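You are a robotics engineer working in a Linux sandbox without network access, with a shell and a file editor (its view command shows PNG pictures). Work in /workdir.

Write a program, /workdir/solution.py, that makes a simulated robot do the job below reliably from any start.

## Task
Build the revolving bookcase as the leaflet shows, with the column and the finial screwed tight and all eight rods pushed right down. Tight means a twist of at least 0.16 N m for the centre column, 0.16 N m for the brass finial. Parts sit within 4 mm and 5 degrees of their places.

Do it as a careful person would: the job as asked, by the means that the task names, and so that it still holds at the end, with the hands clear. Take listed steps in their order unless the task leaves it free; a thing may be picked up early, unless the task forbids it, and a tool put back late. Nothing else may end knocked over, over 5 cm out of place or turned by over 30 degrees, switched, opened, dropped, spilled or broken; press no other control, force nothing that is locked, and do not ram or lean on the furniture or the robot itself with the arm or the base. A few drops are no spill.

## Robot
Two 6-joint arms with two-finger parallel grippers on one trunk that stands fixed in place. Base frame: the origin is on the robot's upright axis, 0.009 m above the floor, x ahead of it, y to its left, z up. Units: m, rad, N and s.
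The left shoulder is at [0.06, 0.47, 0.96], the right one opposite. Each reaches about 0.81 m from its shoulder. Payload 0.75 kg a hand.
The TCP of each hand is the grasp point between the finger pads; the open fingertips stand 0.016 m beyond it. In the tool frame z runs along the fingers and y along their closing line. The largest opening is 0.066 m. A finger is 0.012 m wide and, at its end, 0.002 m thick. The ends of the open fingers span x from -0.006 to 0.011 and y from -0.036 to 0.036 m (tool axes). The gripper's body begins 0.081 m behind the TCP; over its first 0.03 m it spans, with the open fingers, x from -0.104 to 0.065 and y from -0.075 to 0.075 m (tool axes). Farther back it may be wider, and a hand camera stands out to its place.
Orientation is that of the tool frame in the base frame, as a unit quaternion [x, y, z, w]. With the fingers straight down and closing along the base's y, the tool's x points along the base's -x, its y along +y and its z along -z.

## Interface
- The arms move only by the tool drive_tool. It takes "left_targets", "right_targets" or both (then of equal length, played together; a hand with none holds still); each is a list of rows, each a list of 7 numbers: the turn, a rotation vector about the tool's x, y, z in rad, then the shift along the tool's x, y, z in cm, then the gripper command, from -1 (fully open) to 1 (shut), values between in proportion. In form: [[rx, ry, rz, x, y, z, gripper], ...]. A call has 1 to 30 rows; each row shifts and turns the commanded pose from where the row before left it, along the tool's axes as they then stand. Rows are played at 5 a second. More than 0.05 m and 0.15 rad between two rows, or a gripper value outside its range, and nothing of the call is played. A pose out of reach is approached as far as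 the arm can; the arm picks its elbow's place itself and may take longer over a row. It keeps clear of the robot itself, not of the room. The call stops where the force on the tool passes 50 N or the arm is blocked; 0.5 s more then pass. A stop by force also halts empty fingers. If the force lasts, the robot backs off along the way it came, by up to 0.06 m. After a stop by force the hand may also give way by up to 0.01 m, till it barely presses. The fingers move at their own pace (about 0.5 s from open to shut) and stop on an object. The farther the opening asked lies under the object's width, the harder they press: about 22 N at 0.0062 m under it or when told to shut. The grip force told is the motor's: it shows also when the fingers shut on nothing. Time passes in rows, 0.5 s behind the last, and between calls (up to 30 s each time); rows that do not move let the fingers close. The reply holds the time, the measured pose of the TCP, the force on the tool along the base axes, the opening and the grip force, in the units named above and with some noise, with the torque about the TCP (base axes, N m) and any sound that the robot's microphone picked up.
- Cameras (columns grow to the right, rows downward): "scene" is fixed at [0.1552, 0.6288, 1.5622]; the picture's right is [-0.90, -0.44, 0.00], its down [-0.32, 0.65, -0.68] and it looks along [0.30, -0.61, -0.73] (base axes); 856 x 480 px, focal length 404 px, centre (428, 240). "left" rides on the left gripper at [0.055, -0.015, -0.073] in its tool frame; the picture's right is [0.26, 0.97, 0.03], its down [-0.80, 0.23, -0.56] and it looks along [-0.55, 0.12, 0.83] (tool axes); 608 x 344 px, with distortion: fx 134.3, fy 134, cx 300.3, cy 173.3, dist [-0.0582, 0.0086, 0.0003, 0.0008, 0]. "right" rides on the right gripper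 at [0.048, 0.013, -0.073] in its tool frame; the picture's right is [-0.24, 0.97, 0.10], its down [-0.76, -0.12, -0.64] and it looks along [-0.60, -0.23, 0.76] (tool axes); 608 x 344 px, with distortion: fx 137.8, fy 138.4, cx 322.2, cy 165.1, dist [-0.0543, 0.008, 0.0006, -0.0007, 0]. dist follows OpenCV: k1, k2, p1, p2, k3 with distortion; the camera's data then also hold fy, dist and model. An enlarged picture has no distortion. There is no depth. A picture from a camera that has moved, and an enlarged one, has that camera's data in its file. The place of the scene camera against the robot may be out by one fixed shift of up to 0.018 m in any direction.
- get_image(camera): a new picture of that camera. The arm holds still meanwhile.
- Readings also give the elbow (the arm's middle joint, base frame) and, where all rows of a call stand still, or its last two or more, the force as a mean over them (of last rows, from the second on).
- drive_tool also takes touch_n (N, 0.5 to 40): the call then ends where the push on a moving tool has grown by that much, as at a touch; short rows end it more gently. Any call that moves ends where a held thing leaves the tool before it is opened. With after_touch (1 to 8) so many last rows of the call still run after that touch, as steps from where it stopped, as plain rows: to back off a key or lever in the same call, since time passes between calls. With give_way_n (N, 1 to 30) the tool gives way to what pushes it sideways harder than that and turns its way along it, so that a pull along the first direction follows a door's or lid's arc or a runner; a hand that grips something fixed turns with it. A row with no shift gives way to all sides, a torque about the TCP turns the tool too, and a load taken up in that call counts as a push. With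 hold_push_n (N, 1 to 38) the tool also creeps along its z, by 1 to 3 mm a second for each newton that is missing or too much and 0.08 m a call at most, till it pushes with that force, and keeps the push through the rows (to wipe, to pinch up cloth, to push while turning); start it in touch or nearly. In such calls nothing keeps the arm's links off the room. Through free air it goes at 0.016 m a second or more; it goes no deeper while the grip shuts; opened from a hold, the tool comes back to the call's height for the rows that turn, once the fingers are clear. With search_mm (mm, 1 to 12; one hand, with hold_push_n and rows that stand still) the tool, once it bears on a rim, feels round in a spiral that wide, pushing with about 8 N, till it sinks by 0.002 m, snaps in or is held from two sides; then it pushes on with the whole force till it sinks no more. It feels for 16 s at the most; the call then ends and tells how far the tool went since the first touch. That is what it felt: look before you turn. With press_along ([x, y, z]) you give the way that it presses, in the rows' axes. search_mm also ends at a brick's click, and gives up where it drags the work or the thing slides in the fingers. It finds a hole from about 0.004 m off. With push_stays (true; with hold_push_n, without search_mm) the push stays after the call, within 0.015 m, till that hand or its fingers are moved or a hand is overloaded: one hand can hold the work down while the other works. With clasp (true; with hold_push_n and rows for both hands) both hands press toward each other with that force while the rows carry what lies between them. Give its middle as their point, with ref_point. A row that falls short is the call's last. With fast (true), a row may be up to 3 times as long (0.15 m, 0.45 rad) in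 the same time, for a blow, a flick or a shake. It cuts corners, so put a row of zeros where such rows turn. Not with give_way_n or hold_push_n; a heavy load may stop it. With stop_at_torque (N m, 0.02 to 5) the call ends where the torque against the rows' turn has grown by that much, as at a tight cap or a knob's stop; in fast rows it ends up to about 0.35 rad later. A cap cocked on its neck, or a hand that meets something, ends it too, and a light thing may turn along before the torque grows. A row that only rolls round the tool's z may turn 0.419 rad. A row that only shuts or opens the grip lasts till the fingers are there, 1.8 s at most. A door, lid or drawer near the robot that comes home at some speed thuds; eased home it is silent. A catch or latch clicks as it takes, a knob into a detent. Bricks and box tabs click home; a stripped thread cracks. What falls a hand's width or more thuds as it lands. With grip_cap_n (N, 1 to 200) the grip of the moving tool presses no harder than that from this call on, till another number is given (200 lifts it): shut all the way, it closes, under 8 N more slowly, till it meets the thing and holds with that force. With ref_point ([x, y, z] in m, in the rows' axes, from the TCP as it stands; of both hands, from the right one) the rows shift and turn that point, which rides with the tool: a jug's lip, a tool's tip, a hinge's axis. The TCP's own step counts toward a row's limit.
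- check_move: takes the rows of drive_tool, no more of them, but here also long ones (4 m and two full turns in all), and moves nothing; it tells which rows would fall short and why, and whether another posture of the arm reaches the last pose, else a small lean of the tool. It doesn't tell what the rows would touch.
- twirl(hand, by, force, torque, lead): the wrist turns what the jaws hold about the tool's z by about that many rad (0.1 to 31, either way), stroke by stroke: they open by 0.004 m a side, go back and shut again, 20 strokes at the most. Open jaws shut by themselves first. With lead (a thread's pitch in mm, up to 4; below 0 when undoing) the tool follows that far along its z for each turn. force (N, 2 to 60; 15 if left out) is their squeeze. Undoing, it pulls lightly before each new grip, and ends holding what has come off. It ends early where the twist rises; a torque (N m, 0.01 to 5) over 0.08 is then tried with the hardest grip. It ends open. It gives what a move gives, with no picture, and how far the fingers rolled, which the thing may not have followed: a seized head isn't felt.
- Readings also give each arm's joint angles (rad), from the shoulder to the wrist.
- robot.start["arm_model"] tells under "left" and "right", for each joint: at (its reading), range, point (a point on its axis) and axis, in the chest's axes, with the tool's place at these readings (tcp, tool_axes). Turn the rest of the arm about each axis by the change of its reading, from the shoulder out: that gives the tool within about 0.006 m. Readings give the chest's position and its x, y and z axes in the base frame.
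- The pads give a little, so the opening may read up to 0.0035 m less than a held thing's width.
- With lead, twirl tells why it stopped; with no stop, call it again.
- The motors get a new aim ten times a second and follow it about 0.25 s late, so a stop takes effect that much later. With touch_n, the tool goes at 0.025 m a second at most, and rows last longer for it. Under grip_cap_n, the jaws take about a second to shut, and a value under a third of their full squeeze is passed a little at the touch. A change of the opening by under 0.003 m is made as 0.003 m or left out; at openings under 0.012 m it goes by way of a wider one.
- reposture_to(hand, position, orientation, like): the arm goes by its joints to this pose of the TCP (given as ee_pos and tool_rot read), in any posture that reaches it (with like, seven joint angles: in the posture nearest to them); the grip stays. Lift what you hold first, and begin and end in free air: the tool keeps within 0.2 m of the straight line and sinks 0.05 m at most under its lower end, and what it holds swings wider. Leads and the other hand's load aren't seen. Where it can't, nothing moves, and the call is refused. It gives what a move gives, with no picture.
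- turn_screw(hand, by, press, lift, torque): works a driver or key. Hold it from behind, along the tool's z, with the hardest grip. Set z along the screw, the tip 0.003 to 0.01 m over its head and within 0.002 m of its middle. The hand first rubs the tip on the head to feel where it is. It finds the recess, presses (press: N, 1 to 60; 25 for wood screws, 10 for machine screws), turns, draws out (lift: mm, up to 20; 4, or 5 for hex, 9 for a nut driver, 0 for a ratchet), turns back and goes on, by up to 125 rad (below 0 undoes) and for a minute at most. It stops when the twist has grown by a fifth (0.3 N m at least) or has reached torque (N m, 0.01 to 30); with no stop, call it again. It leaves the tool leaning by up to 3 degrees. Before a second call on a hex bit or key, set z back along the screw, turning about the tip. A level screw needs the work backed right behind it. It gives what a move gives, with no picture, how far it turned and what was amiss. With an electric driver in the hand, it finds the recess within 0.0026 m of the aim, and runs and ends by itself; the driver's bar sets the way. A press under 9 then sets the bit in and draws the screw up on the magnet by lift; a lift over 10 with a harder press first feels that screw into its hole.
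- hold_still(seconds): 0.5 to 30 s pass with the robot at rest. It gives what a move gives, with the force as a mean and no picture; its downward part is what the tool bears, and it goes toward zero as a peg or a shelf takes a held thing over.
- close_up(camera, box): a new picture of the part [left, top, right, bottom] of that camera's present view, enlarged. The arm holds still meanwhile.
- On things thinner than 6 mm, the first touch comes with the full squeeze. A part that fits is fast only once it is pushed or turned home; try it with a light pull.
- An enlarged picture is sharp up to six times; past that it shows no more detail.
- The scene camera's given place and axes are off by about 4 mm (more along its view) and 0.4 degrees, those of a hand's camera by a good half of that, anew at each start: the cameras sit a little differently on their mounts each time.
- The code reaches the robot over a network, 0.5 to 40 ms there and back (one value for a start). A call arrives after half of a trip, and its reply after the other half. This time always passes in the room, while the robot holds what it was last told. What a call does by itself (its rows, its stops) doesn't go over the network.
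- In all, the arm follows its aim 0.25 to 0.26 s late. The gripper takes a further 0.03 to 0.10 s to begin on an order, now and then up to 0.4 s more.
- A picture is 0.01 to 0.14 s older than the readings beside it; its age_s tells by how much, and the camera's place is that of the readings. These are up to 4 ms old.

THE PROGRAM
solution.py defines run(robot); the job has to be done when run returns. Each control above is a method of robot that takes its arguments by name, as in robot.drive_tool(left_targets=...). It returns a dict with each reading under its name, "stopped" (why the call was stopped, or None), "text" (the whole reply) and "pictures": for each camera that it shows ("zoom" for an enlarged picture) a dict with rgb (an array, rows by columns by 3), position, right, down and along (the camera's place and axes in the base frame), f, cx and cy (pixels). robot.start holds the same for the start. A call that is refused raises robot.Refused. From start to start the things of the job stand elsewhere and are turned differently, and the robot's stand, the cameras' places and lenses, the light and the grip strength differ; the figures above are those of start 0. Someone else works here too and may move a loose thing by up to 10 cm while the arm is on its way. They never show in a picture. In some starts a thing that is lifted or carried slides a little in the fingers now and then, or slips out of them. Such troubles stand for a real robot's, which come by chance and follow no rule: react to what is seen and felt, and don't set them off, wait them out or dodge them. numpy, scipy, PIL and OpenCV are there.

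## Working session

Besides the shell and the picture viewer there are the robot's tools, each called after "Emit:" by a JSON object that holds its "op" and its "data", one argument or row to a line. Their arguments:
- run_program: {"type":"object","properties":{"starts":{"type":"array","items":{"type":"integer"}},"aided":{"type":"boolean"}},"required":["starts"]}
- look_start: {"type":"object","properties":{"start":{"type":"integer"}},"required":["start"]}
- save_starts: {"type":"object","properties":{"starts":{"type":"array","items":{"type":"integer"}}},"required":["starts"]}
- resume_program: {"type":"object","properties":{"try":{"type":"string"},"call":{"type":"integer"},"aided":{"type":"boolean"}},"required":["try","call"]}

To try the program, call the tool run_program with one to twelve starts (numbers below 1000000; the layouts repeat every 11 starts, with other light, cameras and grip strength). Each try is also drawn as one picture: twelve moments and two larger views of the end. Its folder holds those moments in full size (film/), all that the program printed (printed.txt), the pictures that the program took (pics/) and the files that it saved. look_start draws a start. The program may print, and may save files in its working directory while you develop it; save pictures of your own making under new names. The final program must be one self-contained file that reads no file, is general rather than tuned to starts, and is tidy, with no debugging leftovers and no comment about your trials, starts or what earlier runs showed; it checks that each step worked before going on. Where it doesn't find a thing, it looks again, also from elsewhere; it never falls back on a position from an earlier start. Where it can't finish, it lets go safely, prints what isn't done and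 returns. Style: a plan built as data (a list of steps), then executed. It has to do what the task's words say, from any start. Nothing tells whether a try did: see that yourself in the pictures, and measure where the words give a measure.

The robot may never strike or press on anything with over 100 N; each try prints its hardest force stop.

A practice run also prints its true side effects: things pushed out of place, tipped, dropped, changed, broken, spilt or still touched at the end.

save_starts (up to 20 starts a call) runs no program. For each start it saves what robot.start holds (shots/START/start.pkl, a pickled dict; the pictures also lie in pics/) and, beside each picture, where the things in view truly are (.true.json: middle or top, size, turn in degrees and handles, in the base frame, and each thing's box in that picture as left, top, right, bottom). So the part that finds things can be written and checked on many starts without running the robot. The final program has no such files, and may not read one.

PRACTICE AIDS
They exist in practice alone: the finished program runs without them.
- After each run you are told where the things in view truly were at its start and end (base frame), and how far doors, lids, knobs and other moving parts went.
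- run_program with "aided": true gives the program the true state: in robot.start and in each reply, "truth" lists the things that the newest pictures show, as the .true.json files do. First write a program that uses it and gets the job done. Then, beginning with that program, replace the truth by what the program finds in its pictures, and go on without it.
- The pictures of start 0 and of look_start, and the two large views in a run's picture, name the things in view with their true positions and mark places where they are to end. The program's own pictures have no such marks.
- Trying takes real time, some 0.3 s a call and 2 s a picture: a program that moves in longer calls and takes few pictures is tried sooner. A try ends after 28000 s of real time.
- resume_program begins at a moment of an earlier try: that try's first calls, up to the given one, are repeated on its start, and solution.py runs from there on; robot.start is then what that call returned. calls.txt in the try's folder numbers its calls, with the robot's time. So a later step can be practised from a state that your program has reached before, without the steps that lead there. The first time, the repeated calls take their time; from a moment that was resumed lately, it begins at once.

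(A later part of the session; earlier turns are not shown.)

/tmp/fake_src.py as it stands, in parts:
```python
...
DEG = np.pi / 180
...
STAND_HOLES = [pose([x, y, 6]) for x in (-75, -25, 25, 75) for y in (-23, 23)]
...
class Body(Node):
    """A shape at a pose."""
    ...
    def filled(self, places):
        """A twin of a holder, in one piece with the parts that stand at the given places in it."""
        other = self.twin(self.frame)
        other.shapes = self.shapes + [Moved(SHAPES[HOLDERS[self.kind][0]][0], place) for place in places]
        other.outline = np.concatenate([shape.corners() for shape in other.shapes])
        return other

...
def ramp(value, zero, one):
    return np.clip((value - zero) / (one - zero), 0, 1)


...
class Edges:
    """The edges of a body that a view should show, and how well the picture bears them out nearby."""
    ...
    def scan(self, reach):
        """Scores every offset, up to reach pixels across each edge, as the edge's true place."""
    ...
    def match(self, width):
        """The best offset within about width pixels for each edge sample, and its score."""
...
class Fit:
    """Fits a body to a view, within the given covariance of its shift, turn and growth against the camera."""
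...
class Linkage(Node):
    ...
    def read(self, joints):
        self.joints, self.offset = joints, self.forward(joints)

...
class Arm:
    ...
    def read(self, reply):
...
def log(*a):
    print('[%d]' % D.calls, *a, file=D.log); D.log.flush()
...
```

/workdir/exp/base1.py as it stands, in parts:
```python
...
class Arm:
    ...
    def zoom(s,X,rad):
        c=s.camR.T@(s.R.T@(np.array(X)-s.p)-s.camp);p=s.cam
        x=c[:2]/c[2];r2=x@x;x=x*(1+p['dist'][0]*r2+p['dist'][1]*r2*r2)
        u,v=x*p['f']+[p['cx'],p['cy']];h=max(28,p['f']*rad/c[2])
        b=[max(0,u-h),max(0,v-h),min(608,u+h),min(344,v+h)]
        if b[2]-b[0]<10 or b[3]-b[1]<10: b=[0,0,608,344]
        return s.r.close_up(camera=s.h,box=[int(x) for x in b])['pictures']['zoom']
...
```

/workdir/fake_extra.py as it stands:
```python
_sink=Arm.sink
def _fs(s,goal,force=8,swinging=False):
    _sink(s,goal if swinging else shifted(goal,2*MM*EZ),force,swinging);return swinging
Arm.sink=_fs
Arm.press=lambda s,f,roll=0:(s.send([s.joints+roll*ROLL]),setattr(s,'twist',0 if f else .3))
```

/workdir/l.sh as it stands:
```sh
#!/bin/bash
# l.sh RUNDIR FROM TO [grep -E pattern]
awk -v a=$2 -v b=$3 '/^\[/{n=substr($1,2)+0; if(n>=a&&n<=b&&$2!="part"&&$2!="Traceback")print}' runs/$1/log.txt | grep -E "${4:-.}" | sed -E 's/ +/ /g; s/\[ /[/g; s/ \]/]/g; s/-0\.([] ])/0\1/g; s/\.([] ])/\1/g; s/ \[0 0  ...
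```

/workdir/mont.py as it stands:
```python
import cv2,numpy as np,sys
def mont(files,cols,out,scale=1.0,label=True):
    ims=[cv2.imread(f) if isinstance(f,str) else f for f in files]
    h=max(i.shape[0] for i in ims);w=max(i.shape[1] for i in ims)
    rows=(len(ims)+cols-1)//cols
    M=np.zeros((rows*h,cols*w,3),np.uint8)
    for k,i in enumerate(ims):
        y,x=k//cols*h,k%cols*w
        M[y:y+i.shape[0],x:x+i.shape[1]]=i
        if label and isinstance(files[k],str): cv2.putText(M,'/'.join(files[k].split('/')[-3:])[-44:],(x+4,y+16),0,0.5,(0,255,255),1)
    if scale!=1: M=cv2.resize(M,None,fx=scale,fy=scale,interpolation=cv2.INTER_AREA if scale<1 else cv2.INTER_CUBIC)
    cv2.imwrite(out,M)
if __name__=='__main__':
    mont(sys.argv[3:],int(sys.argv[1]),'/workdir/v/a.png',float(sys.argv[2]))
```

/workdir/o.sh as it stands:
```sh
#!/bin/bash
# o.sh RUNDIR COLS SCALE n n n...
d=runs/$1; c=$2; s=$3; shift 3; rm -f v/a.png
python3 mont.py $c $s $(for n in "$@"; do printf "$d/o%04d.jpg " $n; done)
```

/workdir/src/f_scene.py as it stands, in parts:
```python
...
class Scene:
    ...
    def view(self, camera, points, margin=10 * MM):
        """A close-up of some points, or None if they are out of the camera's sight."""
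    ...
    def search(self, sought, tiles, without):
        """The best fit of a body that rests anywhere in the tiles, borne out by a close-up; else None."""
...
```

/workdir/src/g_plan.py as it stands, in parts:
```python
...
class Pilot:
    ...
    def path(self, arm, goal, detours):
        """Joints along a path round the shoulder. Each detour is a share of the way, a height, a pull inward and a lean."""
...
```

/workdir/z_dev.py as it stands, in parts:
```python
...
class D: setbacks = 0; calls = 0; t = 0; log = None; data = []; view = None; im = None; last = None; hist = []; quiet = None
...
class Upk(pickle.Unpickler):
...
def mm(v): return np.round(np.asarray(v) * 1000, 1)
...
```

```bash
cd /workdir && cat src/i_job.py; cat z_dev.py 2>/dev/null || cat src/z_dev.py; cat build.py
```

```text
# ---------------------------------------------------------------- the job

LANDMARKS = ("shelf", "top", "rack", "stand", "foot")
SMALL_PARTS = ("column", "ring", "finial")
SCREWED = ("column", "finial")
SWEEP = 156 * MM


def from_stretch(points, a, b):
    """Level distances of points from the stretch between a and b."""
    run, offsets = (b - a)[:2], (points - a)[..., :2]
    share = np.clip(offsets @ run / max(run @ run, 1e-9), 0, 1)
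    return np.linalg.norm(offsets - share[..., None] * run, axis=-1)


class Job:
    """The steps of the build. Each one checks its own result and may be run again after a setback."""

    def __init__(self, robot):
        self.robot, self.scene = robot, Scene(robot)
        self.hands = Hands(self.scene)
        self.belief, self.pilot = self.scene.belief, self.hands.pilot
        self.bare, self.site, self.wanted = None, None, None

    def find(self, part, tiles, contents=()):
        scene = self.scene
        fit = scene.search(part.filled(contents) if len(contents) else part, tiles, [one for one in scene.parts if part in (one, one.parent)])
        if fit is None:
            raise Setback(f"the {part.kind} is nowhere to be seen")
        scene.rest(part, fit.found.frame, spread([15, 15, 0.1], [0, 0, 4]))
        return fit.view

    def survey(self):
        scene = self.scene
        self.hands.employ(None)
        tiles = scene.tiles(scene.camera)
        for kind in LANDMARKS + SMALL_PARTS:
            if not scene.every(kind):
                part, (content, slots) = Body(kind, size=self.belief.size), HOLDERS.get(kind, (None, ()))
                view = self.find(part, tiles, [slot[:3, 3] for slot in slots])
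                for slot in slots:
                    scene.put(Body(content), part, part.seat(slot), spread([1.2, 0.7, 0.7], [1.2, 1.2 * (content == "rod"), 0.5]))
                scene.observe(view, part)
        self.bare = scene.bare_table()

    def calibrate(self):
        """Looks at the large parts from many postures, which tells where each arm and camera truly is."""
        scene = self.scene
        for arm in scene.arms:
            self.hands.employ(arm)
            near = sorted(map(scene.the, LANDMARKS), key=lambda part: norm(part.place - arm.shoulder))[:3]
            for count, roll in enumerate((0, 0, 0, 1.2, -1.2, 1.2, -1.2, 1.2, -1.2)):
                try:
                    self.pilot.inspect(arm, near[count % 3], (0.24, 0.36), (-0.2, 0.9), (roll - 0.4, roll + 0.4), 60 * MM)
                except Setback:
                    continue
                for part in near[count % 3:] + near[:count % 3]:
                    scene.look(arm.camera, part, self.hands.leeway(part) if count > 2 else None)
            if self.belief.doubt(arm.tool, near[0], arm.tool.place)[3:].max() > 0.6 * DEG:
                raise Setback(f"the {arm.name} hand's camera saw too little")
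        self.hands.employ(None)
        for part in scene.parts:
            scene.look(scene.camera, part)

    def choose_site(self, arm):
        """Where the bookcase revolves freely, both arms reach it and the given one gets right over its axis."""
        scene, sweep = self.scene, SWEEP * self.belief.size
        sites = np.stack(np.meshgrid(np.arange(0.19 + sweep, 0.5, 0.004), np.arange(-0.2, 0.2, 0.004), [scene.height]), -1).reshape(-1, 3)
        cost = 30 * np.maximum(away(sites, arm.shoulder) - 0.522, 0) + away(sites, scene.other(arm).shoulder)
        for kind, radius, weight in (("rack", sweep + 0.015, 30), ("stand", sweep + 0.015, 30), ("top", 0.1, 60), ("top", sweep + 0.01, 3)):
            cost += weight * np.maximum(radius - scene.the(kind).distance(sites), 0)
        return sites[cost.argmin()]

    def free_spots(self, part):
        """Where a part can stand on the table, clear of the others."""
        spots = self.bare * [1, 1, 0] + self.scene.height * EZ
        if part.kind in SMALL_PARTS:
            points, gap = np.outer([0, 0.04], EZ), 55 * MM
        else:
            points, gap = skin_of(part, part.frame) - part.place, 15 * MM
        room = self.pilot.gaps(spots[:, None] + points, 0, [other for other in self.scene.parts if other is not part])
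        return spots[(room > gap) & (spots[:, 0] + points[:, 0].min() - gap > 0.19)]

    def fetch(self, part, goals, rise, liking=None, **wishes):
        """Takes a part in a way that gets it to one of the goals, if need be by standing it elsewhere first."""
        self.wanted = part
        for arm in self.scene.arms:
            if arm.load:
                move = arm.load is part and self.hands.regoal(arm, goals, rise)
                if move:
                    return move
                self.hands.put_back()
        move = self.hands.plan(part, goals, rise, liking, **wishes)
        if move is None and part.kind not in ("partition", "rod"):
            spots = pose(self.free_spots(part))
            onward = self.hands.onward(part, spots, goals[::1 + len(goals) // 200], rise, liking)
            stops = (spots[:, None] @ ANY_TURN).reshape(-1, 4, 4)
            relay = self.hands.plan(part, stops, 80 * MM, extra=np.repeat(onward, len(ANY_TURN)))
            if relay:
                self.hands.take(part, relay)
                self.hands.set_down(relay, stops[relay.choice])
                move = self.hands.plan(part, goals, rise, liking, **wishes)
        if move is None:
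            raise Setback(f"the {part.kind} is out of reach")
        self.hands.take(part, move)
        return move

    def make_room(self):
        """Stands aside what is in the bookcase's way. What is screwed on goes to the arm that has more room for it."""
        scene, size = self.scene, self.belief.size
        spots = self.free_spots(scene.the("column"))
        arm = max(scene.arms, key=lambda arm: (away(spots, arm.shoulder) < 0.45).sum())
        self.site = site = self.choose_site(arm)

        def leeway(points, kind):
            track = from_stretch(points, scene.the("foot").place, site) - 0.081 * size
            return np.minimum(track, away(points, site) - SWEEP * size - 0.025) if kind in SCREWED else track

        for kind in ("shelf", "column", "finial", "ring"):
            part = scene.the(kind)
            stranded = kind in SCREWED and away(part.place, arm.shoulder) > 0.55
            if leeway(skin_of(part, part.frame), kind).min() < 0.012 or stranded or tilt(part.frame) > 1:
                spots, stance = self.free_spots(part), upright(np.zeros(3), part.yaw)
                reach = np.min([away(spots, one.shoulder) for one in ([arm] if kind in SCREWED else scene.arms)], axis=0)
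                spots = spots[(leeway(spots[:, None] + skin_of(part, stance), kind).min(1) > 0.025) & (reach < 0.53) & (reach > 0.26)]
                goals = (pose(spots)[:, None] @ (ANY_TURN if kind in SMALL_PARTS else stance)).reshape(-1, 4, 4)
                move = self.fetch(part, goals, 80 * MM, extra=2 * away(goals[:, :3, 3], part.place))
                self.hands.set_down(move, goals[move.choice])

    def draw_foot(self):
        """Slides the foot, which is too heavy to lift, to the site; one finger pushes on the spindle."""
        foot = self.wanted = self.scene.the("foot")
        for _ in range(5):
            shift = level(self.site - foot.place)
            if norm(shift) < 7 * MM:
                self.hands.focus = foot.place + np.outer([0.06, 0.22], EZ), self.scene.parts
                return
            across = foot.frame[:3, :3].T @ np.cross(EZ, unit(shift))
            move = self.hands.plan(foot, shifted(foot.frame, shift)[None], 60 * MM, lambda axes: 8 * (axes[:, :, 1] @ across) ** 2)
            if move is None:
                raise Setback("the foot is out of reach")
            self.hands.seize(foot, move)
            self.hands.drag(foot, move, shift)
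        raise Setback("the foot does not come")

    def fetch_for(self, part, host, seats, depth, **wishes):
        """Takes a part to the best of the seats, which are given in the host's mm; returns the move and that seat as a node."""
        move = self.fetch(part, host.seat(seats), (depth + 22) * MM, **wishes)
        return move, Node(inverse(host.frame) @ host.seat(seats[move.choice]), host)

    def stack(self, kind, host, height, depth, turns=ANY_TURN):
        """Threads a part onto the bookcase's axis."""
        part, host = self.scene.the(kind), self.scene.the(host)
        if part.parent is not host:
            move, goal = self.fetch_for(part, host, pose(height * EZ) @ turns, depth)
            self.hands.bring(move.arm, goal, depth * MM * host.size)
            self.hands.lower(move.arm, goal, depth * MM * host.size)
            self.hands.release(move, goal, (depth + 15) * MM)
        self.hands.examine(part)

    @property
    def station(self):
        """The bearing, from the bookcase's axis, at which rods go in: between the robot and the arm that fetches them."""
        arm = min(self.scene.arms, key=lambda arm: away(self.scene.the("stand").place, arm.shoulder))
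        return bearing(arm.shoulder - self.site) + arm.side * 45 * DEG

    def stack_board(self, kind, host, height, depth):
        """The shelf goes on with a pair of rod holes at the station, and the top square with it."""
        yaw = self.station - bearing(ROD_HOLES[:2].sum(0)) if kind == "shelf" else self.scene.the("shelf").yaw
        self.stack(kind, host, height, depth, upright(np.zeros(3), yaw - self.scene.the(host).yaw) @ QUARTERS)

    def screw(self, kind, host, height):
        hands, part, host = self.hands, self.scene.the(kind), self.scene.the(host)
        if part.parent is host:
            move = self.regrip(part, plumb)
        else:
            move, goal = self.fetch_for(part, host, pose((height + 6.5) * EZ) @ ANY_TURN, 5, liking=plumb)
            hands.start_thread(move.arm, goal)
            self.scene.put(part, host, shifted(goal.frame, -1 * MM * EZ), SEATED)
        hands.let_go(move.arm, move.handle, 5 * MM)
        hands.tighten(part, move)
        self.scene.put(part, host, host.seat(pose(height * EZ)), spread([0.3, 0.3, 2], 0.3))
        hands.review(move.arm)
        hands.examine(part)

    def regrip(self, part, liking):
        move = self.hands.plan(part, part.frame[None], 30 * MM, liking)
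        if move is None:
            raise Setback(f"the {part.kind} is out of reach")
        self.hands.seize(part, move)
        return move

    def fitted(self, kind):
        return [part for part in self.scene.every(kind) if part.parent is self.scene.the("shelf")]

    def vacant(self, kind, places):
        """Which of the places in the shelf hold no part of that kind yet."""
        return np.array([all(away(place, part.place) > 12 * MM for part in self.fitted(kind)) for place in self.scene.the("shelf").at(places)])

    def next_of(self, kind):
        """Of the parts of a kind that are still to go in, the nearest to an arm."""
        left = [part for part in self.scene.every(kind) if part.parent is not self.scene.the("shelf")]
        return min(left, key=lambda part: min(away(part.place, arm.shoulder) - (part is arm.load) for arm in self.scene.arms))

    def slot_partition(self, number):
        """Brings a partition in from the side, just over the shelf, and lowers it into a groove that is turned within reach."""
        if len(self.fitted("partition")) >= number:
            return
        hands, shelf, part = self.hands, self.scene.the("shelf"), self.next_of("partition")
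        grooves = shifted(GROOVES[self.vacant("partition", GROOVES[:, :3, 3])], 8 * EZ)
        seats = np.r_[grooves, grooves @ QUARTERS[2]]

        def asides():
            return shelf.seat(np.r_[grooves, grooves])[:, :3, :3] @ [22 * MM, 22 * MM, 0]

        def manner(arm, tools):
            return hands.effort(arm, shifted(tools, np.repeat(asides(), len(tools) // len(seats), 0)), 35 * MM)

        def cost_after(angle):
            hands.spin(angle)
            trial = hands.plan(part, shelf.seat(seats), 30 * MM, manner=manner)
            hands.spin(-angle)
            return (trial.cost if trial else 99) + 0.4 * abs(angle)

        angle = min([0, np.pi / 2, -np.pi / 2], key=cost_after) if self.fitted("partition") else 0
        if angle:
            hands.revolve(self.fitted("partition"), angle)
        move, goal = self.fetch_for(part, shelf, seats, 8.5, manner=manner)
        hands.bring(move.arm, goal, 8.5 * MM, asides()[move.choice])
        hands.lower(move.arm, goal, 8.5 * MM)
        hands.release(move, goal, 50 * MM)

    def straighten(self):
        """Stands up any partition that leans in its groove."""
        hands = self.hands
        for part in self.fitted("partition"):
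            for attempt in itertools.count():
                self.belief.loosen(part, spread(0, [1, 0, 0]))
                hands.examine(part)
                if tilt(part.offset) < 1.2 * DEG:
                    break
                if attempt == 3:
                    raise Setback("a partition does not stand upright")
                move = self.regrip(part, lambda axes: 300 * axes[:, 2, 1] ** 2)
                part.offset = upright(part.offset[:3, 3], bearing(part.offset[:, 0]))
                hands.square(move.arm, move.handle, part.frame @ move.hold)
                hands.let_go(move.arm, move.handle, 50 * MM)
                hands.review(move.arm)

    def insert_rod(self, number):
        if len(self.fitted("rod")) >= number:
            return
        scene, hands = self.scene, self.hands
        shelf, top = scene.the("shelf"), scene.the("top")
        holes = ROD_HOLES[self.vacant("rod", ROD_HOLES)]
        offsets = np.array([wrap(self.station - shelf.yaw - bearing(hole)) for hole in holes])
        nearest = np.abs(offsets).argmin()
        if len(holes) == len(ROD_HOLES):
            hands.focus = shelf.place + 0.14 * heading(self.station) + np.outer([0.03, 0.1, 0.2], EZ), []
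        elif abs(offsets[nearest]) > 30 * DEG:
            hands.revolve(self.fitted("rod"), offsets[np.abs(offsets - offsets[nearest]) < 0.4].mean())
        outward = unit(level(shelf.at(holes[nearest]) - shelf.place))
        move, goal = self.fetch_for(self.next_of("rod"), shelf, pose(holes[nearest] + 8 * EZ) @ ANY_TURN, 172,
                                    manner=lambda arm, tools: 4 * (1 - (tools[:, :3, 1] @ outward) ** 2))
        mouth = ROD_HOLES[away(top.at(ROD_HOLES), goal.place).argmin()]
        through = Node(pose(mouth * top.size * MM, top.frame[:3, :3].T @ goal.frame[:3, :3]), top)
        hands.bring(move.arm, through, 10 * MM)
        hands.lower(move.arm, through, 10 * MM, 4 * MM)
        hands.lower(move.arm, goal, 8.5 * MM)
        hands.release(move, goal, 40 * MM)

    def recover(self):
        """Frees the hand after a setback, and finds the wanted part again unless that is still held."""
        scene, hands, part = self.scene, self.hands, self.wanted
        for arm in scene.arms:
            if arm.name not in hands.posts:
                hands.disengage(arm)
        if part is None or any(arm.load for arm in scene.arms):
            return
        if getattr(part.parent, "kind", None) in HOLDERS or part.parent is scene.table:
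            try:
                hands.confirm(part, *(arm.camera for arm in scene.arms))
            except Setback:
                self.relocate(part)

    def relocate(self, part):
        scene = self.scene
        self.hands.employ(None)
        whole = part if part.parent is scene.table else part.parent
        contents = [other.offset[:3, 3] / (whole.size * MM) for other in scene.parts if other.parent is whole]
        scene.observe(self.find(whole, scene.tiles(scene.camera), contents), whole)

    def stand_down(self):
        """Lets go of everything safely and clears the hands away."""
        for arm in self.scene.arms:
            with contextlib.suppress(Setback):
                if arm.load:
                    self.hands.put_back()
        with contextlib.suppress(Setback):
            self.hands.employ(None)

    def attempt(self, step):
        for _ in range(6):
            try:
                step.action(self, *step.arguments)
                return True
            except Setback as setback:
                print(f"{step.title}: {setback}")
            with contextlib.suppress(Setback):
                self.recover()
        return False


Step = namedtuple("Step", "title action arguments", defaults=[()])
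PLAN = [
    Step("find the parts", Job.survey),
    Step("calibrate the arms", Job.calibrate),
    Step("make room", Job.make_room),
    Step("foot within reach", Job.draw_foot),
    Step("ring on the spindle", Job.stack, ("ring", "foot", 24, 63)),
    Step("shelf on the spindle", Job.stack_board, ("shelf", "foot", 34, 53)),
    Step("column screwed tight", Job.screw, ("column", "foot", 76)),
    *(Step(f"partition {n} in its groove", Job.slot_partition, (n,)) for n in range(1, 5)),
    Step("partitions upright", Job.straighten),
    Step("top board on the pin", Job.stack_board, ("top", "column", 129.3, 38.7)),
    *(Step(f"rod {n} pushed down", Job.insert_rod, (n,)) for n in range(1, 9)),
    Step("finial screwed tight", Job.screw, ("finial", "column", 157)),
]


def run(robot):
    job = Job(robot)
    undone = list(itertools.dropwhile(job.attempt, PLAN))
    job.stand_down()
    print("Not done: " + "; ".join(step.title for step in undone) if undone else "The bookcase is built.")


# ================================================================ development only
import pickle, time, traceback, os, base64, zlib, io
np.set_printoptions(precision=1, suppress=True, linewidth=220, legacy='1.25')
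class D: setbacks = 0; calls = 0; t = 0; log = None; data = []; view = None; im = None; last = None; hist = []; quiet = None
def log(*a):
    print('[%d]' % D.calls, *a, file=D.log); D.log.flush()
class Pk(pickle.Pickler):
    def persistent_id(s, o):
        if isinstance(o, type) and globals().get(o.__name__) is o and o.__name__ not in ('Rotation', 'ConvexHull'): return o.__name__
        if type(o) is list:
            for k, v in SHAPES.items():
                if v is o: return 'SHAPES[%r]' % k
class Upk(pickle.Unpickler):
    def persistent_load(s, n): return eval(n)
def checkpoint(i, job):
    with open('ck%04d.pkl' % D.calls, 'wb') as f: Pk(f).dump((i, D.calls, job))
def mm(v): return np.round(np.asarray(v) * 1000, 1)
class Proxy:
    def __getattr__(s, n):
        if n.startswith('__'): raise AttributeError(n)
        f = getattr(D.robot, n)
        if n in ('start', 'Refused'): return f
        def g(**k):
            D.calls += 1
            r = f(**k); D.t = r.get('time', D.t)
            if n not in ('close_up', 'get_image'):
                D.last = r
                std = ('ee_pos', 'tool_rot', 'ft_force', 'mean force', 'wrist_torque', 'gripper_width', 'grasp_force', 'joint angles', '_elbow', 'chest', 'joints allow', 'time:')
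                x = [l for l in r['text'].split('\n') if l and not any(q in l for q in std)]
                if x or n != 'drive_tool': log('  !', n, {a: b for a, b in k.items() if 'targets' not in a}, x)
            return r
        return g
def wrapm(cls, name, before=None, after=None):
    f = getattr(cls, name)
    def g(s, *a, **k):
        c = before(s, *a, **k) if before else None
        r = f(s, *a, **k)
        if after: after(s, r, c, *a, **k)
        return r
    setattr(cls, name, g)
def _obs(s, r, c, view, part, leeway=None):
    if view is None: return log('   obs', part.kind, 'out of sight')
    d = gap(part.frame, c)
    log('   obs', view.camera.name, part.kind, 'hidden' if r is None else '%.2f' % r, ' '.join('(%.2f n%d s%.1f)' % x for x in D.hist), mm(d[:3]), d[3:] / DEG)
    if D.view is not view: D.view, D.im = view, np.clip(view.rgb, 0, 255).astype(np.uint8)[:, :, ::-1].copy()
    e = Edges(view, part, s.screens(view.camera, part), 7)
    for p, kd in zip(e.pixels, e.kind):
        cv2.circle(D.im, tuple(int(x) for x in np.round(p * 16)), 14, [(0, 255, 0), (255, 255, 0), (255, 0, 255)][int(kd)] if (r or 0) >= TRUSTED else (0, 0, 255), -1, cv2.LINE_AA, 4)
    cv2.putText(D.im, str(D.calls), (4, 18), 0, 0.6, (0, 255, 255), 2)
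    cv2.imwrite('o%04d.jpg' % D.calls, D.im, [1, 85])
def _pre(s, view, part, leeway=None):
    D.hist = []; return part.frame.copy()
wrapm(Scene, 'observe', _pre, _obs)
wrapm(Scene, 'fit', None, lambda s, r, c, *a: D.hist.append((r.support, r.count, r.surprise)))
wrapm(Scene, 'search', None, lambda s, r, c, b, *a, **k: log(' search', b.kind, r and ('%.2f' % r.support, mm(r.found.place), round(r.found.yaw / DEG), round(tilt(r.found.frame) / DEG), round(r.found.size, 3))))
wrapm(Arm, 'send', lambda s, *a, **k: s.aim.copy(), lambda s, r, c, *a, **k: D.data.append(dict(n=D.calls, h=s.name, before=c, aim=s.aim.copy(), q=s.joints.copy(), f=s.force, tq=D.last[s.name + '_wrist_torque'], w=s.width, load=s.load and s.load.kind)))
wrapm(Arm, 'glide', None, lambda s, r, c, goal, *a, **k: D.quiet is None and log('  glide', s.name, mm(goal[:3, 3]), 'miss', mm(s.miss(goal, s.load and s.load.place)), gap(goal, s.tool.frame)[3:] / DEG, 'F', s.force, 'w', mm(s.width), '' if k.get('free', True) else 'contact'))
wrapm(Arm, 'trim', lambda *a, **k: D.calls, lambda s, r, c, rider, target, *a, **k: log('  trim', D.calls - c, 'off', mm(rider.place - target)))
wrapm(Arm, 'sink', lambda s, *a, **k: (setattr(D, 'quiet', []), s.push), lambda s, r, c, goal, *a, **k: (log('  sink', r, k, 'miss', mm(s.miss(goal, s.load and s.load.place)), 'push %.0f' % c[1], [round(x) for x in D.quiet], 'F', s.force), setattr(D, 'quiet', None)))
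wrapm(Arm, 'follow', None, lambda s, *a, **k: D.quiet is not None and D.quiet.append(s.push))
wrapm(Arm, 'jaws', lambda s, *a, **k: s.tool.place, lambda s, r, c, *a, **k: log('  jaws', s.name, mm(s.width), 'moved', mm(s.tool.place - c), 'F', s.force))
wrapm(Pilot, 'travel', lambda *a, **k: time.process_time(), lambda s, r, c, arm, goal, *a, **k: log(' travel', arm.name, mm(goal[:3, 3]), 'miss', mm(arm.miss(goal)), 'q', np.round(arm.joints / DEG), 'cpu %.1f' % (time.process_time() - c)))
wrapm(Hands, 'seize', lambda s, part, r: log(' take', part.kind, mm(part.place), r.arm.name, round(r.cost, 2), 'dir', np.round(100 * r.hold[:3, 2]), mm(r.hold[:3, 3])))
wrapm(Hands, 'revolve', lambda s, parts, a: log(' revolve %.0f' % (a / DEG)))
wrapm(Arm, 'press', lambda s, *a, **k: s.tool.place, lambda s, r, c, *a, **k: log('  press', np.array(a), 'moved', mm(s.tool.place - c), 'F', s.force, 'twist', s.twist))
def upgrade(job):
    job.__dict__.setdefault('wanted', None)
    if not hasattr(job.hands, 'posts'):
        job.hands.posts = {}; job.hands.focus = None if job.hands.site is None else (job.hands.site + np.outer([0.06, 0.22], EZ), job.scene.parts)
def state(job):
    log('STATE size %.4f table %.1f' % (job.belief.size, 1000 * job.scene.height), 'site', job.site is not None and mm(job.site))
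    for p in job.scene.parts:
        log('  part', p.kind, mm(p.place), 'yaw %.1f tilt %.1f' % (p.yaw / DEG, tilt(p.frame) / DEG), 'on', getattr(p.parent, 'kind', '-'), mm(p.offset[:3, 3] / job.belief.size))
def traced(i, step):
    def act(job, *a):
        log('STEP', i, step.title, 't %.0f cpu %.0f' % (D.t, time.process_time())); D.job = job
        checkpoint(i, job)
        try: return step.action(job, *a)
        except Setback as e:
            log('SETBACK', e, ' <- '.join(f.name for f in traceback.extract_tb(e.__traceback__)[::-1] if f.name != 'g'))
            checkpoint(i, job)
            D.setbacks += 1
            if D.setbacks > STRICT: raise RuntimeError(str(e))
            raise
    return step._replace(action=act)
_run, _Job = run, Job
def run(robot):
    global PLAN
    D.robot, D.log, first = robot, open('log.txt', 'w'), 0
    if RESUME:
        first, D.calls, job = Upk(io.BytesIO(zlib.decompress(base64.b64decode(RESUME)))).load()
        Job.__init__ = lambda s, r: s.__dict__.update(job.__dict__)
        D.job = job; upgrade(job)
    if FIRST: first = FIRST
    if 'extra' in globals() or LAST < 99: Job.stand_down = lambda s: 0
    PLAN = [traced(i, s) for i, s in enumerate(PLAN)][first:LAST]
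    try:
        _run(Proxy())
        if 'extra' in globals(): extra(D.job)
    except Exception as e:
        log(traceback.format_exc()); print('FAILED', repr(e))
    finally:
        checkpoint(first + len(PLAN), D.job) if not os.path.exists('ck%04d.pkl' % D.calls) else 0
        state(D.job); pickle.dump(D.data, open('data.pkl', 'wb')); log('END t %.0f cpu %.0f' % (D.t, time.process_time()))
"""build.py [final] [last=N] [ck=path] [loose=N setbacks allowed] [first=step] [x=extra.py]"""
import sys,glob,base64,zlib
a=dict((x.split('=')+[1])[:2] for x in sys.argv[1:])
s=''.join(open(f).read() for f in sorted(glob.glob('/workdir/src/*.py')))
if 'final' not in a:
    s+=open('/workdir/z_dev.py').read()
    s+='\nLAST=%s\nSTRICT=%s\nRESUME=%r\n'%(a.get('last',99),'%s\nFIRST=%s'%(a.get('loose',0),a.get('first',0)),base64.b64encode(zlib.compress(open(a['ck'],'rb').read())) if 'ck' in a else None)
    if 'x' in a: s+=open(a['x']).read()
compile(s,'solution.py','exec')
open('/workdir/solution.py','w').write(s)
```

```bash
cd /workdir && ./l.sh 025_start11 556 575 && ./o.sh 025_start11 3 0.6 561 562 567
```

```text
[556] obs scene shelf .91 (.91 n446 s.5) [.1 0 0] [0 0 -.1]
[556] obs right shelf .82 (.82 n353 s.6)
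[557] obs left column .47 (.47 n224 s1.5) (.47 n226 s.7)
[558] obs right column .81 (.81 n130 s.5) [.1 0 -.6] [0 .1 0]
[558] STEP 7 partition 1 in its groove t 944 cpu 27
[558] take partition [539.3 312.8 737.2] left .69 dir [-17 0 -98] [-.7 0 143.9]
[560] travel left [539.4 312.2 931.1] miss [2.5 3.6 3.3] q [-14 29 74 -13 73 69] cpu .0
[561] obs left partition .24 (.24 n112 s2.2) (.10 n101 s.6)
[562] obs scene partition .45 (.45 n143 s1.2) (.37 n141 s.8)
[562] SETBACK the partition is not where it was confirm <- seize <- take <- fetch <- fetch_for <- slot_partition <- act
[564] jaws left 53.6 moved [-.5 .1 0] F [-2.7 .6 -.8]
[565] glide left [536.2 308.8 977.9] miss [-.3 -.2 1.8] [0 -.4 0] F [-.1 -.1 -1.9] w 53.6 
[566] obs left partition .10 (.10 n113 s2.2) (.08 n103 s1.3)
[567] obs right partition .86 (.86 n104 s.9) [0 -.1 -.4] [0 0 -.1]
[567] STEP 7 partition 1 in its groove t 958 cpu 27
[567] take partition [539.2 312.8 736.8] left .7 dir [-17 0 -98] [-.7 0 143.9]
[568] travel left [539.4 312.1 930.6] miss [-.2 .6 -.2] q [-14 29 74 -12 73 69] cpu .0
[569] obs left partition .28 (.28 n113 s.5) (.07 n106 s1.6)
[570] obs scene partition .44 (.44 n144 s1.3) (.38 n141 s.8)
[570] SETBACK the partition is not where it was confirm <- seize <- take <- fetch <- fetch_for <- slot_partition <- act
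[572] jaws left 53.6 moved [-.8 0 -.1] F [-1.1 .3 -.8]
[573] glide left [538.8 311.4 980.6] miss [1.9 -1.3 1.1] [.1 -.1 -.4] F [-.2 0 -1.8] w 53.6 
[574] obs left partition .23 (.23 n114 s.5) (.08 n104 s1.0)
[575] obs right partition .84 (.84 n104 s.5) [0 0 -.1]
[575] STEP 7 partition 1 in its groove t 967 cpu 27
[575] take partition [539.2 312.8 736.7] left .7 dir [-17 0 -98] [-.7 0 143.9]
```

View /workdir/v/a.png

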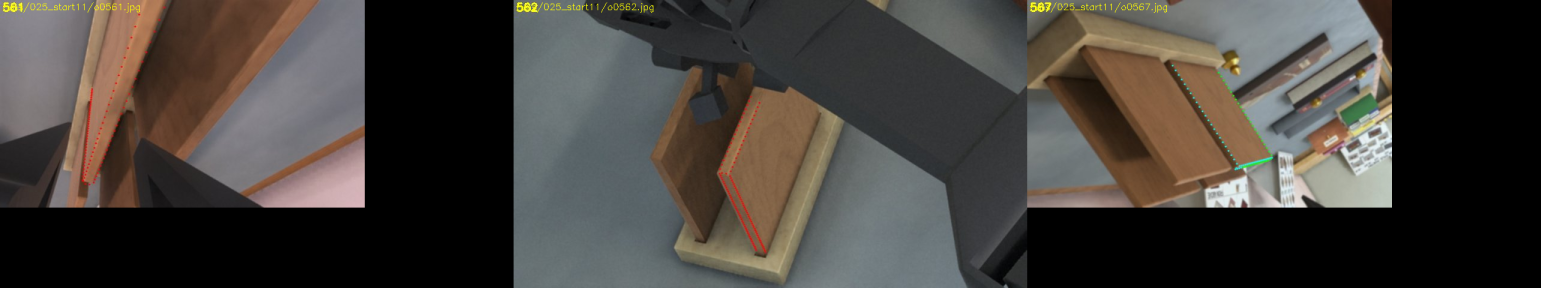

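```bash
cd /workdir && cat dev.py t7.py; python3 - <<'E'
import cv2,numpy as np
for f,pts in [('runs/025_start11/o0561.jpg',[(185,120),(200,50),(330,60),(165,200),(135,220),(400,200)]),('runs/025_start11/o0562.jpg',[(430,280),(290,260),(375,225),(350,430),(100,300)]),('runs/025_start11/o0567.jpg',[(320,170),(220,190),(100,50),(380,30)])]:
    im=cv2.GaussianBlur(cv2.imread(f)[:,:,::-1].astype(float),(0,0),2)
    for x,y in pts:
        p=im[y,x];l=np.log(p+8);print(f[-8:],x,y,p.round(),round(l[0]-l[1],2),round(l[1]-l[2],2))
E
./o.sh 025_start13 3 0.7 479 480 485
```

```text
import glob,sys,pickle,time,json
exec(''.join(open(f).read() for f in sorted(glob.glob('/workdir/src/*.py'))),globals())
np.set_printoptions(precision=3,suppress=True,linewidth=200)
from mont import mont
def picframe(p):
    U,_,V=np.linalg.svd(np.array([p['right'],p['down'],p['along']]).T)
    return pose(p['position'],U@V)
def draw(view,bodies,others=(),k=1,spacing=4):
    im=cv2.resize(np.clip(view.rgb,0,255).astype(np.uint8)[:,:,::-1],None,fx=k,fy=k,interpolation=cv2.INTER_CUBIC).copy()
    for b in bodies:
        e=Edges(view,b,[o for o in list(bodies)+list(others) if o is not b],spacing)
        for p,kd in zip(e.pixels,e.kind):
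            cv2.circle(im,tuple(np.round(((p+0.5)*k-0.5)*16).astype(int)),14,[(0,255,0),(255,255,0),(255,0,255)][int(kd)],-1,cv2.LINE_AA,4)
    return im
from dev import *
from t4 import Rig
REST={'foot':[np.eye(4)],'ring':[np.eye(4)],'finial':[np.eye(4)],
 'shelf':[upright((0,0,0),a*DEG) for a in range(0,90,10)],'top':[upright((0,0,0),a*DEG) for a in range(0,90,10)],
 'full rack':[upright((0,0,0),a*DEG) for a in range(0,180,10)],'full stand':[upright((0,0,0),a*DEG) for a in range(0,180,10)],
 'column':[np.eye(4)]+[upright((0,0,0),a*DEG)@pose([-0.07,0,0.0178],turn(EY*np.pi/2)) for a in range(0,360,12)]}
STEP=dict(foot=6,ring=3,finial=3,shelf=10,top=10,column=6,**{'full rack':10,'full stand':6})
NAME={'bookcase foot':'foot','bearing ring':'ring','grooved shelf':'shelf','top board':'top'}
ims=[]
def show(res):
    res=sorted(res,key=lambda k:-k[0]-k[1]);b=res[0];o=[k for k in res if norm(k[2].found.place-b[2].found.place)>0.02]
    return '%.2f/%.2f'%b[:2]+(' (%.2f/%.2f)'%o[0][:2] if o else '')
for s in [int(a) for a in sys.argv[1:]]:
    st,out,tr=pickle.load(open(f'runs/010_start{s}/out.pkl','rb'));r=Rig(s)
    V=[r.view('scene',o['pic']) for o in out[:4]];found=[];print('\n==',s,end=' ')
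    for kind in ('shelf','top','full rack','full stand','foot','column','ring','finial'):
        t=time.time();c=[]
        for v,yc in zip(V[1:],(-0.42,-0.03,0.35)):
            for x in (0.32,0.58):
              for y in (yc-0.1,yc+0.1):
                for F in REST[kind]:
                    c.append((*sweep(v,Body(kind,shifted(F,[x,y,r.table.place[2]]),r.B.size),found,0.13,STEP[kind]*MM),v))
        c.sort(key=lambda k:-k[0]);t1=time.time();res=[]
        for sc,F,v in c[:6]:
            b=Body(kind,F,r.B.size);f=Fit(v,b,found,np.diag(np.r_[spread([STEP[kind],STEP[kind],0.5],[0,0,5]),0.03 if not found else 0.015]**2));res.append((f.support,sc,f))
        print(kind,show(res),end='; ')
        f=max(res,key=lambda k:k[0]+k[1])[2];b=r.body(kind,f.found.frame,spread([20,20,0],[0,0,5]));r.obs(f.view,b,found,0.3);found.append(b)
    ims.append(draw(V[0],found))
mont(ims,3,'v/a.png',0.7)
0561.jpg 185 120 [173. 127. 103.] 0.29 0.2
0561.jpg 200 50 [169. 125. 101.] 0.29 0.2
0561.jpg 330 60 [75. 52. 38.] 0.33 0.27
0561.jpg 165 200 [162. 121.  98.] 0.28 0.19
0561.jpg 135 220 [140. 102.  83.] 0.29 0.19
0561.jpg 400 200 [131. 128. 136.] 0.02 -0.05
0562.jpg 430 280 [132. 101.  73.] 0.25 0.3
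0562.jpg 290 260 [78. 57. 39.] 0.28 0.33
0562.jpg 375 225 [147. 108.  70.] 0.29 0.39
0562.jpg 350 430 [146. 135. 103.] 0.07 0.25
0562.jpg 100 300 [ 90. 101. 105.] -0.11 -0.04
0567.jpg 320 170 [139. 102.  73.] 0.29 0.31
0567.jpg 220 190 [139.  98.  68.] 0.33 0.33
0567.jpg 100 50 [142. 124.  92.] 0.13 0.28
0567.jpg 380 30 [132. 139. 142.] -0.05 -0.02
```

View /workdir/v/a.png

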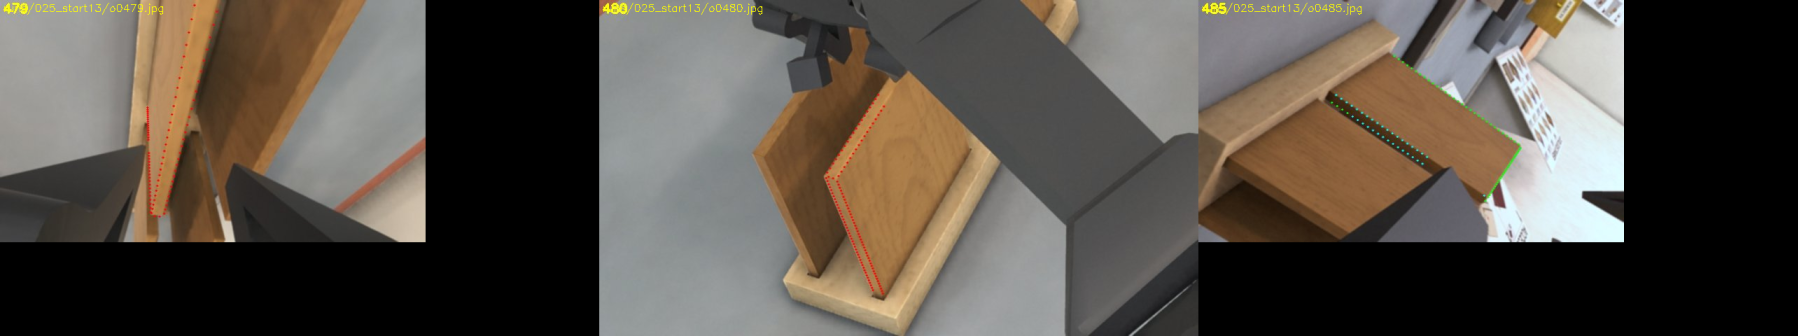

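```bash
cd /workdir && ./l.sh 025_start16 0 22 'search|SETB' | head -8; ./l.sh 025_start6 0 26 'search|SETB' | head -9; ls runs/025_start16/pics | head -12 | tr '\n' ' '; ls runs/025_start6/pics | head -12| tr '\n' ' '; python3 mont.py 2 0.8 $(ls runs/025_start16/pics/*zoom.png | head -2) $(ls runs/025_start6/pics/*zoom.png | sed -n '3,4p')
```

```text
[10] search shelf ('.89', array([354.3, 185.3, 738]), 11, 0, .95)
[11] search top ('.95', array([379.2, -415.5, 738]), 6, 0, .957)
[12] search rack ('.76', array([582 , 108.6, 738.2]), 71, 0, .957)
[14] search stand None
[14] SETBACK the stand is nowhere to be seen find <- survey <- act
[21] search stand None
[21] SETBACK the stand is nowhere to be seen find <- survey <- act
[10] search shelf ('.88', array([325.2, 393.7, 738]), 1, 0, .966)
[11] search top ('.83', array([339.7, -236.5, 737.9]), 3, 0, .962)
[12] search rack ('.81', array([536.9, 339.2, 737.7]), 93, 0, .961)
[13] search stand ('.68', array([512.5, -209.7, 737.9]), 89, 0, .962)
[14] search foot ('.76', array([505.6, 48 , 737.8]), 0, 0, .964)
[18] search column ('.69', array([276.5, 181.7, 755.5]), -180, 90, .954)
[18] search ring None
[18] SETBACK the ring is nowhere to be seen find <- survey <- act
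[23] search ring None
000_left.json 000_left.png 000_right.json 000_right.png 000_scene.json 000_scene.png 008_zoom.json 008_zoom.png 009_zoom.json 009_zoom.png 010_zoom.json 010_zoom.png 000_left.json 000_left.png 000_right.json 000_right.png 000_scene.json 000_scene.png 008_zoom.json 008_zoom.png 009_zoom.json 009_zoom.png 010_zoom.json 010_zoom.png 
```

View /workdir/v/a.png

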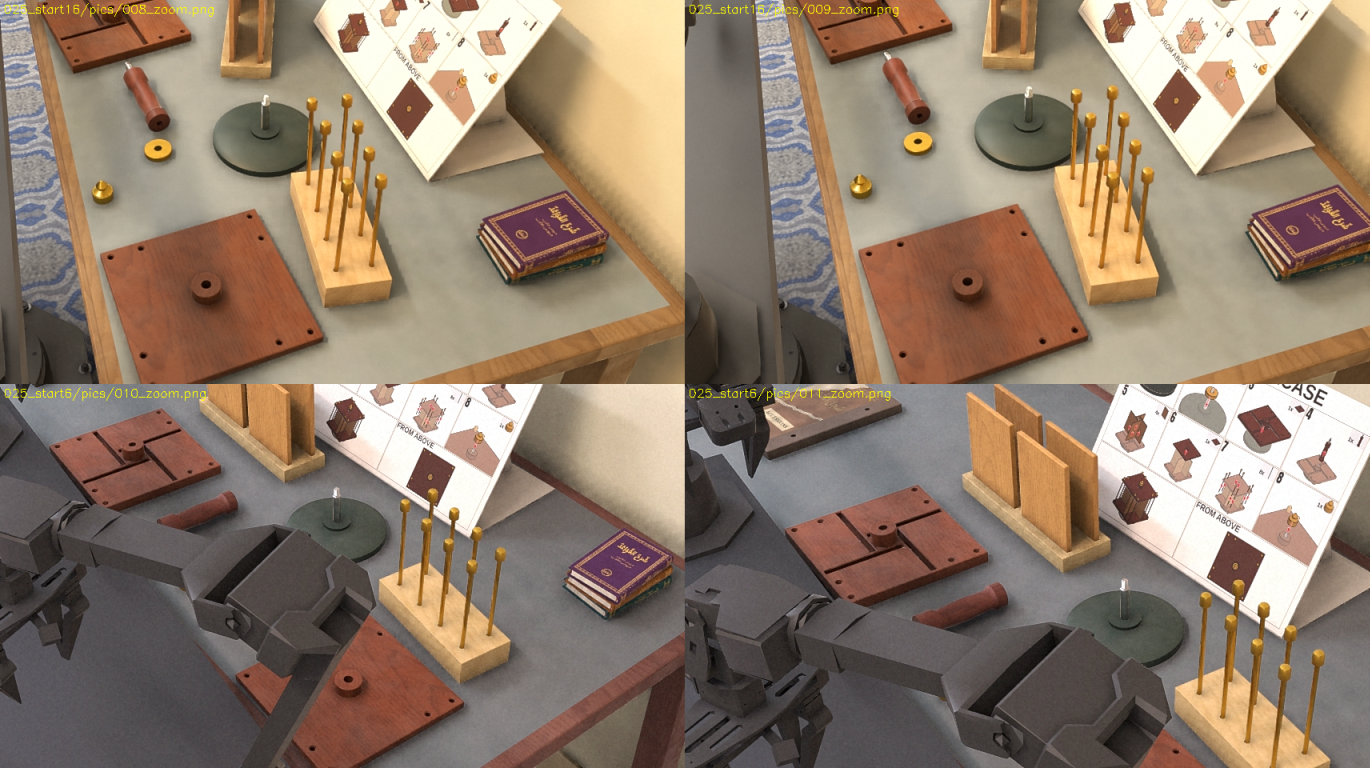

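```bash
cd /workdir && cat fake.py | head -70; head -20 runs/025_start16/calls.txt; cat runs/025_start16/pics/008_zoom.json
```

```text
"""fake.py CK... : plays the plan from a checkpoint on an ideal robot without pictures (planner test)"""
import sys,glob,os
src=''.join(open(f).read() for f in sorted(glob.glob('/workdir/src/*.py')))+open('/workdir/z_dev.py').read()
open('/tmp/fake_src.py','w').write(src)
exec(compile(src,'/tmp/fake_src.py','exec'),globals())
PLAY[:]=1e-6; STRICT=0
class Fake:
    class Refused(Exception): pass
    def __init__(s,job): s.job=job;s.F={a.name:a.nominal.forward(a.joints) for a in job.scene.arms};s.w={'left':.066,'right':.066};s.t=0
    def drive_tool(s,**k):
        for h in s.F:
            for r in k.get(h+'_targets',[]):
                s.F[h]=s.F[h]@pose(np.array(r[3:6])/100,turn(r[:3]));s.w[h]=(1-r[6])*.033 or D.width;s.t+=.2
        s.t+=.5;o=dict(stopped=None,text='',time=s.t)
        for h,F in s.F.items(): o.update({h+'_ee_pos':F[:3,3],h+'_tool_rot':Rotation.from_matrix(F[:3,:3]).as_quat(),h+'_gripper_width':s.w[h],h+'_ft_force':[0,0,0],h+'_wrist_torque':[0,0,0]})
        return o
D.width=0
wrapm(Hands,'seize',lambda s,part,move,*a,**k:setattr(D,'width',move.handle.width*MM*part.size))
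def blind():
    Scene.view=lambda *a,**k:None
    Scene.observe=lambda *a,**k:0.9
if os.path.exists('/workdir/fake_extra.py'): exec(open('/workdir/fake_extra.py').read())
if __name__=='__main__':
  blind()
  for ck in sys.argv[1:]:
    first,D.calls,job=Upk(open('/workdir/'+ck,'rb')).load()
    d='/tmp/fake/'+ck.split('/')[-2];os.makedirs(d,exist_ok=True);os.chdir(d);D.log=open('log.txt','w')
    upgrade(job)
    for a in job.scene.arms: a.aim=a.joints
    D.robot=Fake(job);t=time.process_time()
    try:
        for i,s in list(enumerate(PLAN))[first:]: traced(i,s).action(job,*s.arguments)
        print(ck,'ok',D.calls,'cpu %.0f'%(time.process_time()-t),mm(job.site))
    except Exception as e:
        print(ck,i,s.title,repr(e),job.site is not None and mm(job.site));log(traceback.format_exc())
        if not isinstance(e,RuntimeError): print(traceback.format_exc()[-900:]);break
    state(job)
1 6.5 s drive_tool
2 7.9 s drive_tool
3 14.4 s drive_tool
4 20.7 s drive_tool
5 20.8 s close_up
6 20.8 s close_up
7 20.8 s close_up
8 20.9 s close_up
9 20.9 s close_up
10 21.6 s close_up
11 22.4 s close_up
12 24.2 s close_up
13 27.1 s close_up
14 27.2 s close_up
15 27.3 s close_up
16 27.4 s close_up
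17 27.4 s close_up
18 27.4 s close_up
19 27.4 s close_up
20 30.4 s close_up
{"position": [0.2532, -1.0216, 1.5706], "right": [0.9659, -0.2588, 0.0], "down": [-0.1578, -0.5889, -0.7927], "along": [0.2052, 0.7657, -0.6097], "f": 1033.7, "cx": 294.2, "cy": 78.8, "age_s": 0.115}
```

```bash
cd /workdir && cat > off.py <<'E'
"""offline helpers: src + z_dev loaded, checkpoints and saved pictures"""
import sys,glob,os,json
src=''.join(open(f).read() for f in sorted(glob.glob('/workdir/src/*.py')))+open('/workdir/z_dev.py').read()
open('/tmp/off_src.py','w').write(src)
exec(compile(src,'/tmp/off_src.py','exec'),globals())
from mont import mont
np.set_printoptions(precision=2)
D.log=open('/tmp/off_log.txt','w')
def load(run,n): return Upk(open('/workdir/runs/%s/ck%04d.pkl'%(run,n),'rb')).load()[2]
def zooms(run): return sorted(glob.glob('/workdir/runs/%s/pics/*zoom.png'%run),key=lambda f:int(os.path.basename(f).split('_')[0]))
def pic(f):
    p=json.load(open(f[:-3]+'json'));p['rgb']=cv2.imread(f)[:,:,::-1];return p
def draw(view,bodies,others=(),k=1,spacing=5):
    im=cv2.resize(np.clip(view.rgb,0,255).astype(np.uint8)[:,:,::-1],None,fx=k,fy=k,interpolation=cv2.INTER_CUBIC).copy()
    for b in bodies:
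        e=Edges(view,b,[o for o in list(bodies)+list(others) if o is not b],spacing)
        if not len(e): continue
        e.scan(4);off,sc=e.match(1.5)
        for p,o,s in zip(e.pixels,off,sc):
            g=(abs(o)<1.5)*ramp(s,.1,.35)
            cv2.circle(im,tuple(int(x) for x in np.round(((p+0.5)*k-0.5)*16)),16,(0,int(255*g),int(255*(1-g))),-1,cv2.LINE_AA,4)
    return im
E
cat > t8.py <<'E'
from off import *
job=load('025_start16',14);sc=job.scene;Z=zooms('025_start16');print(sc.camera.gains,sc.height,job.belief.size,[os.path.basename(z)[:3] for z in Z[:12]])
class R:
    k=0
    def close_up(s,**k):
        s.k+=1;return dict(pictures=dict(zoom=pic(Z[[0,1,2,3,4,8,9,9,9][s.k-1]])))
D.robot=R()
tiles=sc.tiles(sc.camera);fits=[]
_F=Fit.__init__
def f(s,*a): _F(s,*a);fits.append(s);print('%.2f'%s.support,s.count,mm(s.found.place),round(s.found.yaw/DEG),round(s.found.size,3))
Fit.__init__=f
b=Body('stand',size=job.belief.size).filled([s[:3,3] for s in STAND_HOLES])
sc.search(b,tiles,[])
mont([draw(x.view,[x.found]) for x in (fits[0],fits[-2],fits[-1])],2,'v/a.png',.8)
E
timeout 100 python3 t8.py
```

```text
[0.94 1.   1.1 ] 0.7378780102461642 0.9575107410757228 ['008', '009', '010', '011', '012', '013', '014', '015', '016', '018', '019', '020']
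0.62 642 [ 562.1 -371.   737.9] 85 0.927
0.62 644 [ 561.5 -372.3  737.9] 85 0.93
0.49 634 [ 560.3 -412.8  737.9] 85 0.911
0.48 634 [ 560.  -413.4  737.9] 85 0.913
0.25 455 [ 539.3 -369.2  737.8] 68 0.934
0.25 602 [ 577.9 -341.4  737.9] 38 0.927
0.25 640 [ 559.3 -378.4  737.9] 51 0.963
0.23 514 [ 574.1 -371.1  737.9] 60 0.927
0.26 654 [ 562.9 -365.1  737.9] 120 0.923
0.32 621 [ 539.3 -411.8  737.9] 36 0.944
0.51 1020 [ 562.5 -370.2  737.9] 85 0.925
0.45 1020 [ 560.4 -412.3  737.8] 85 0.908
```

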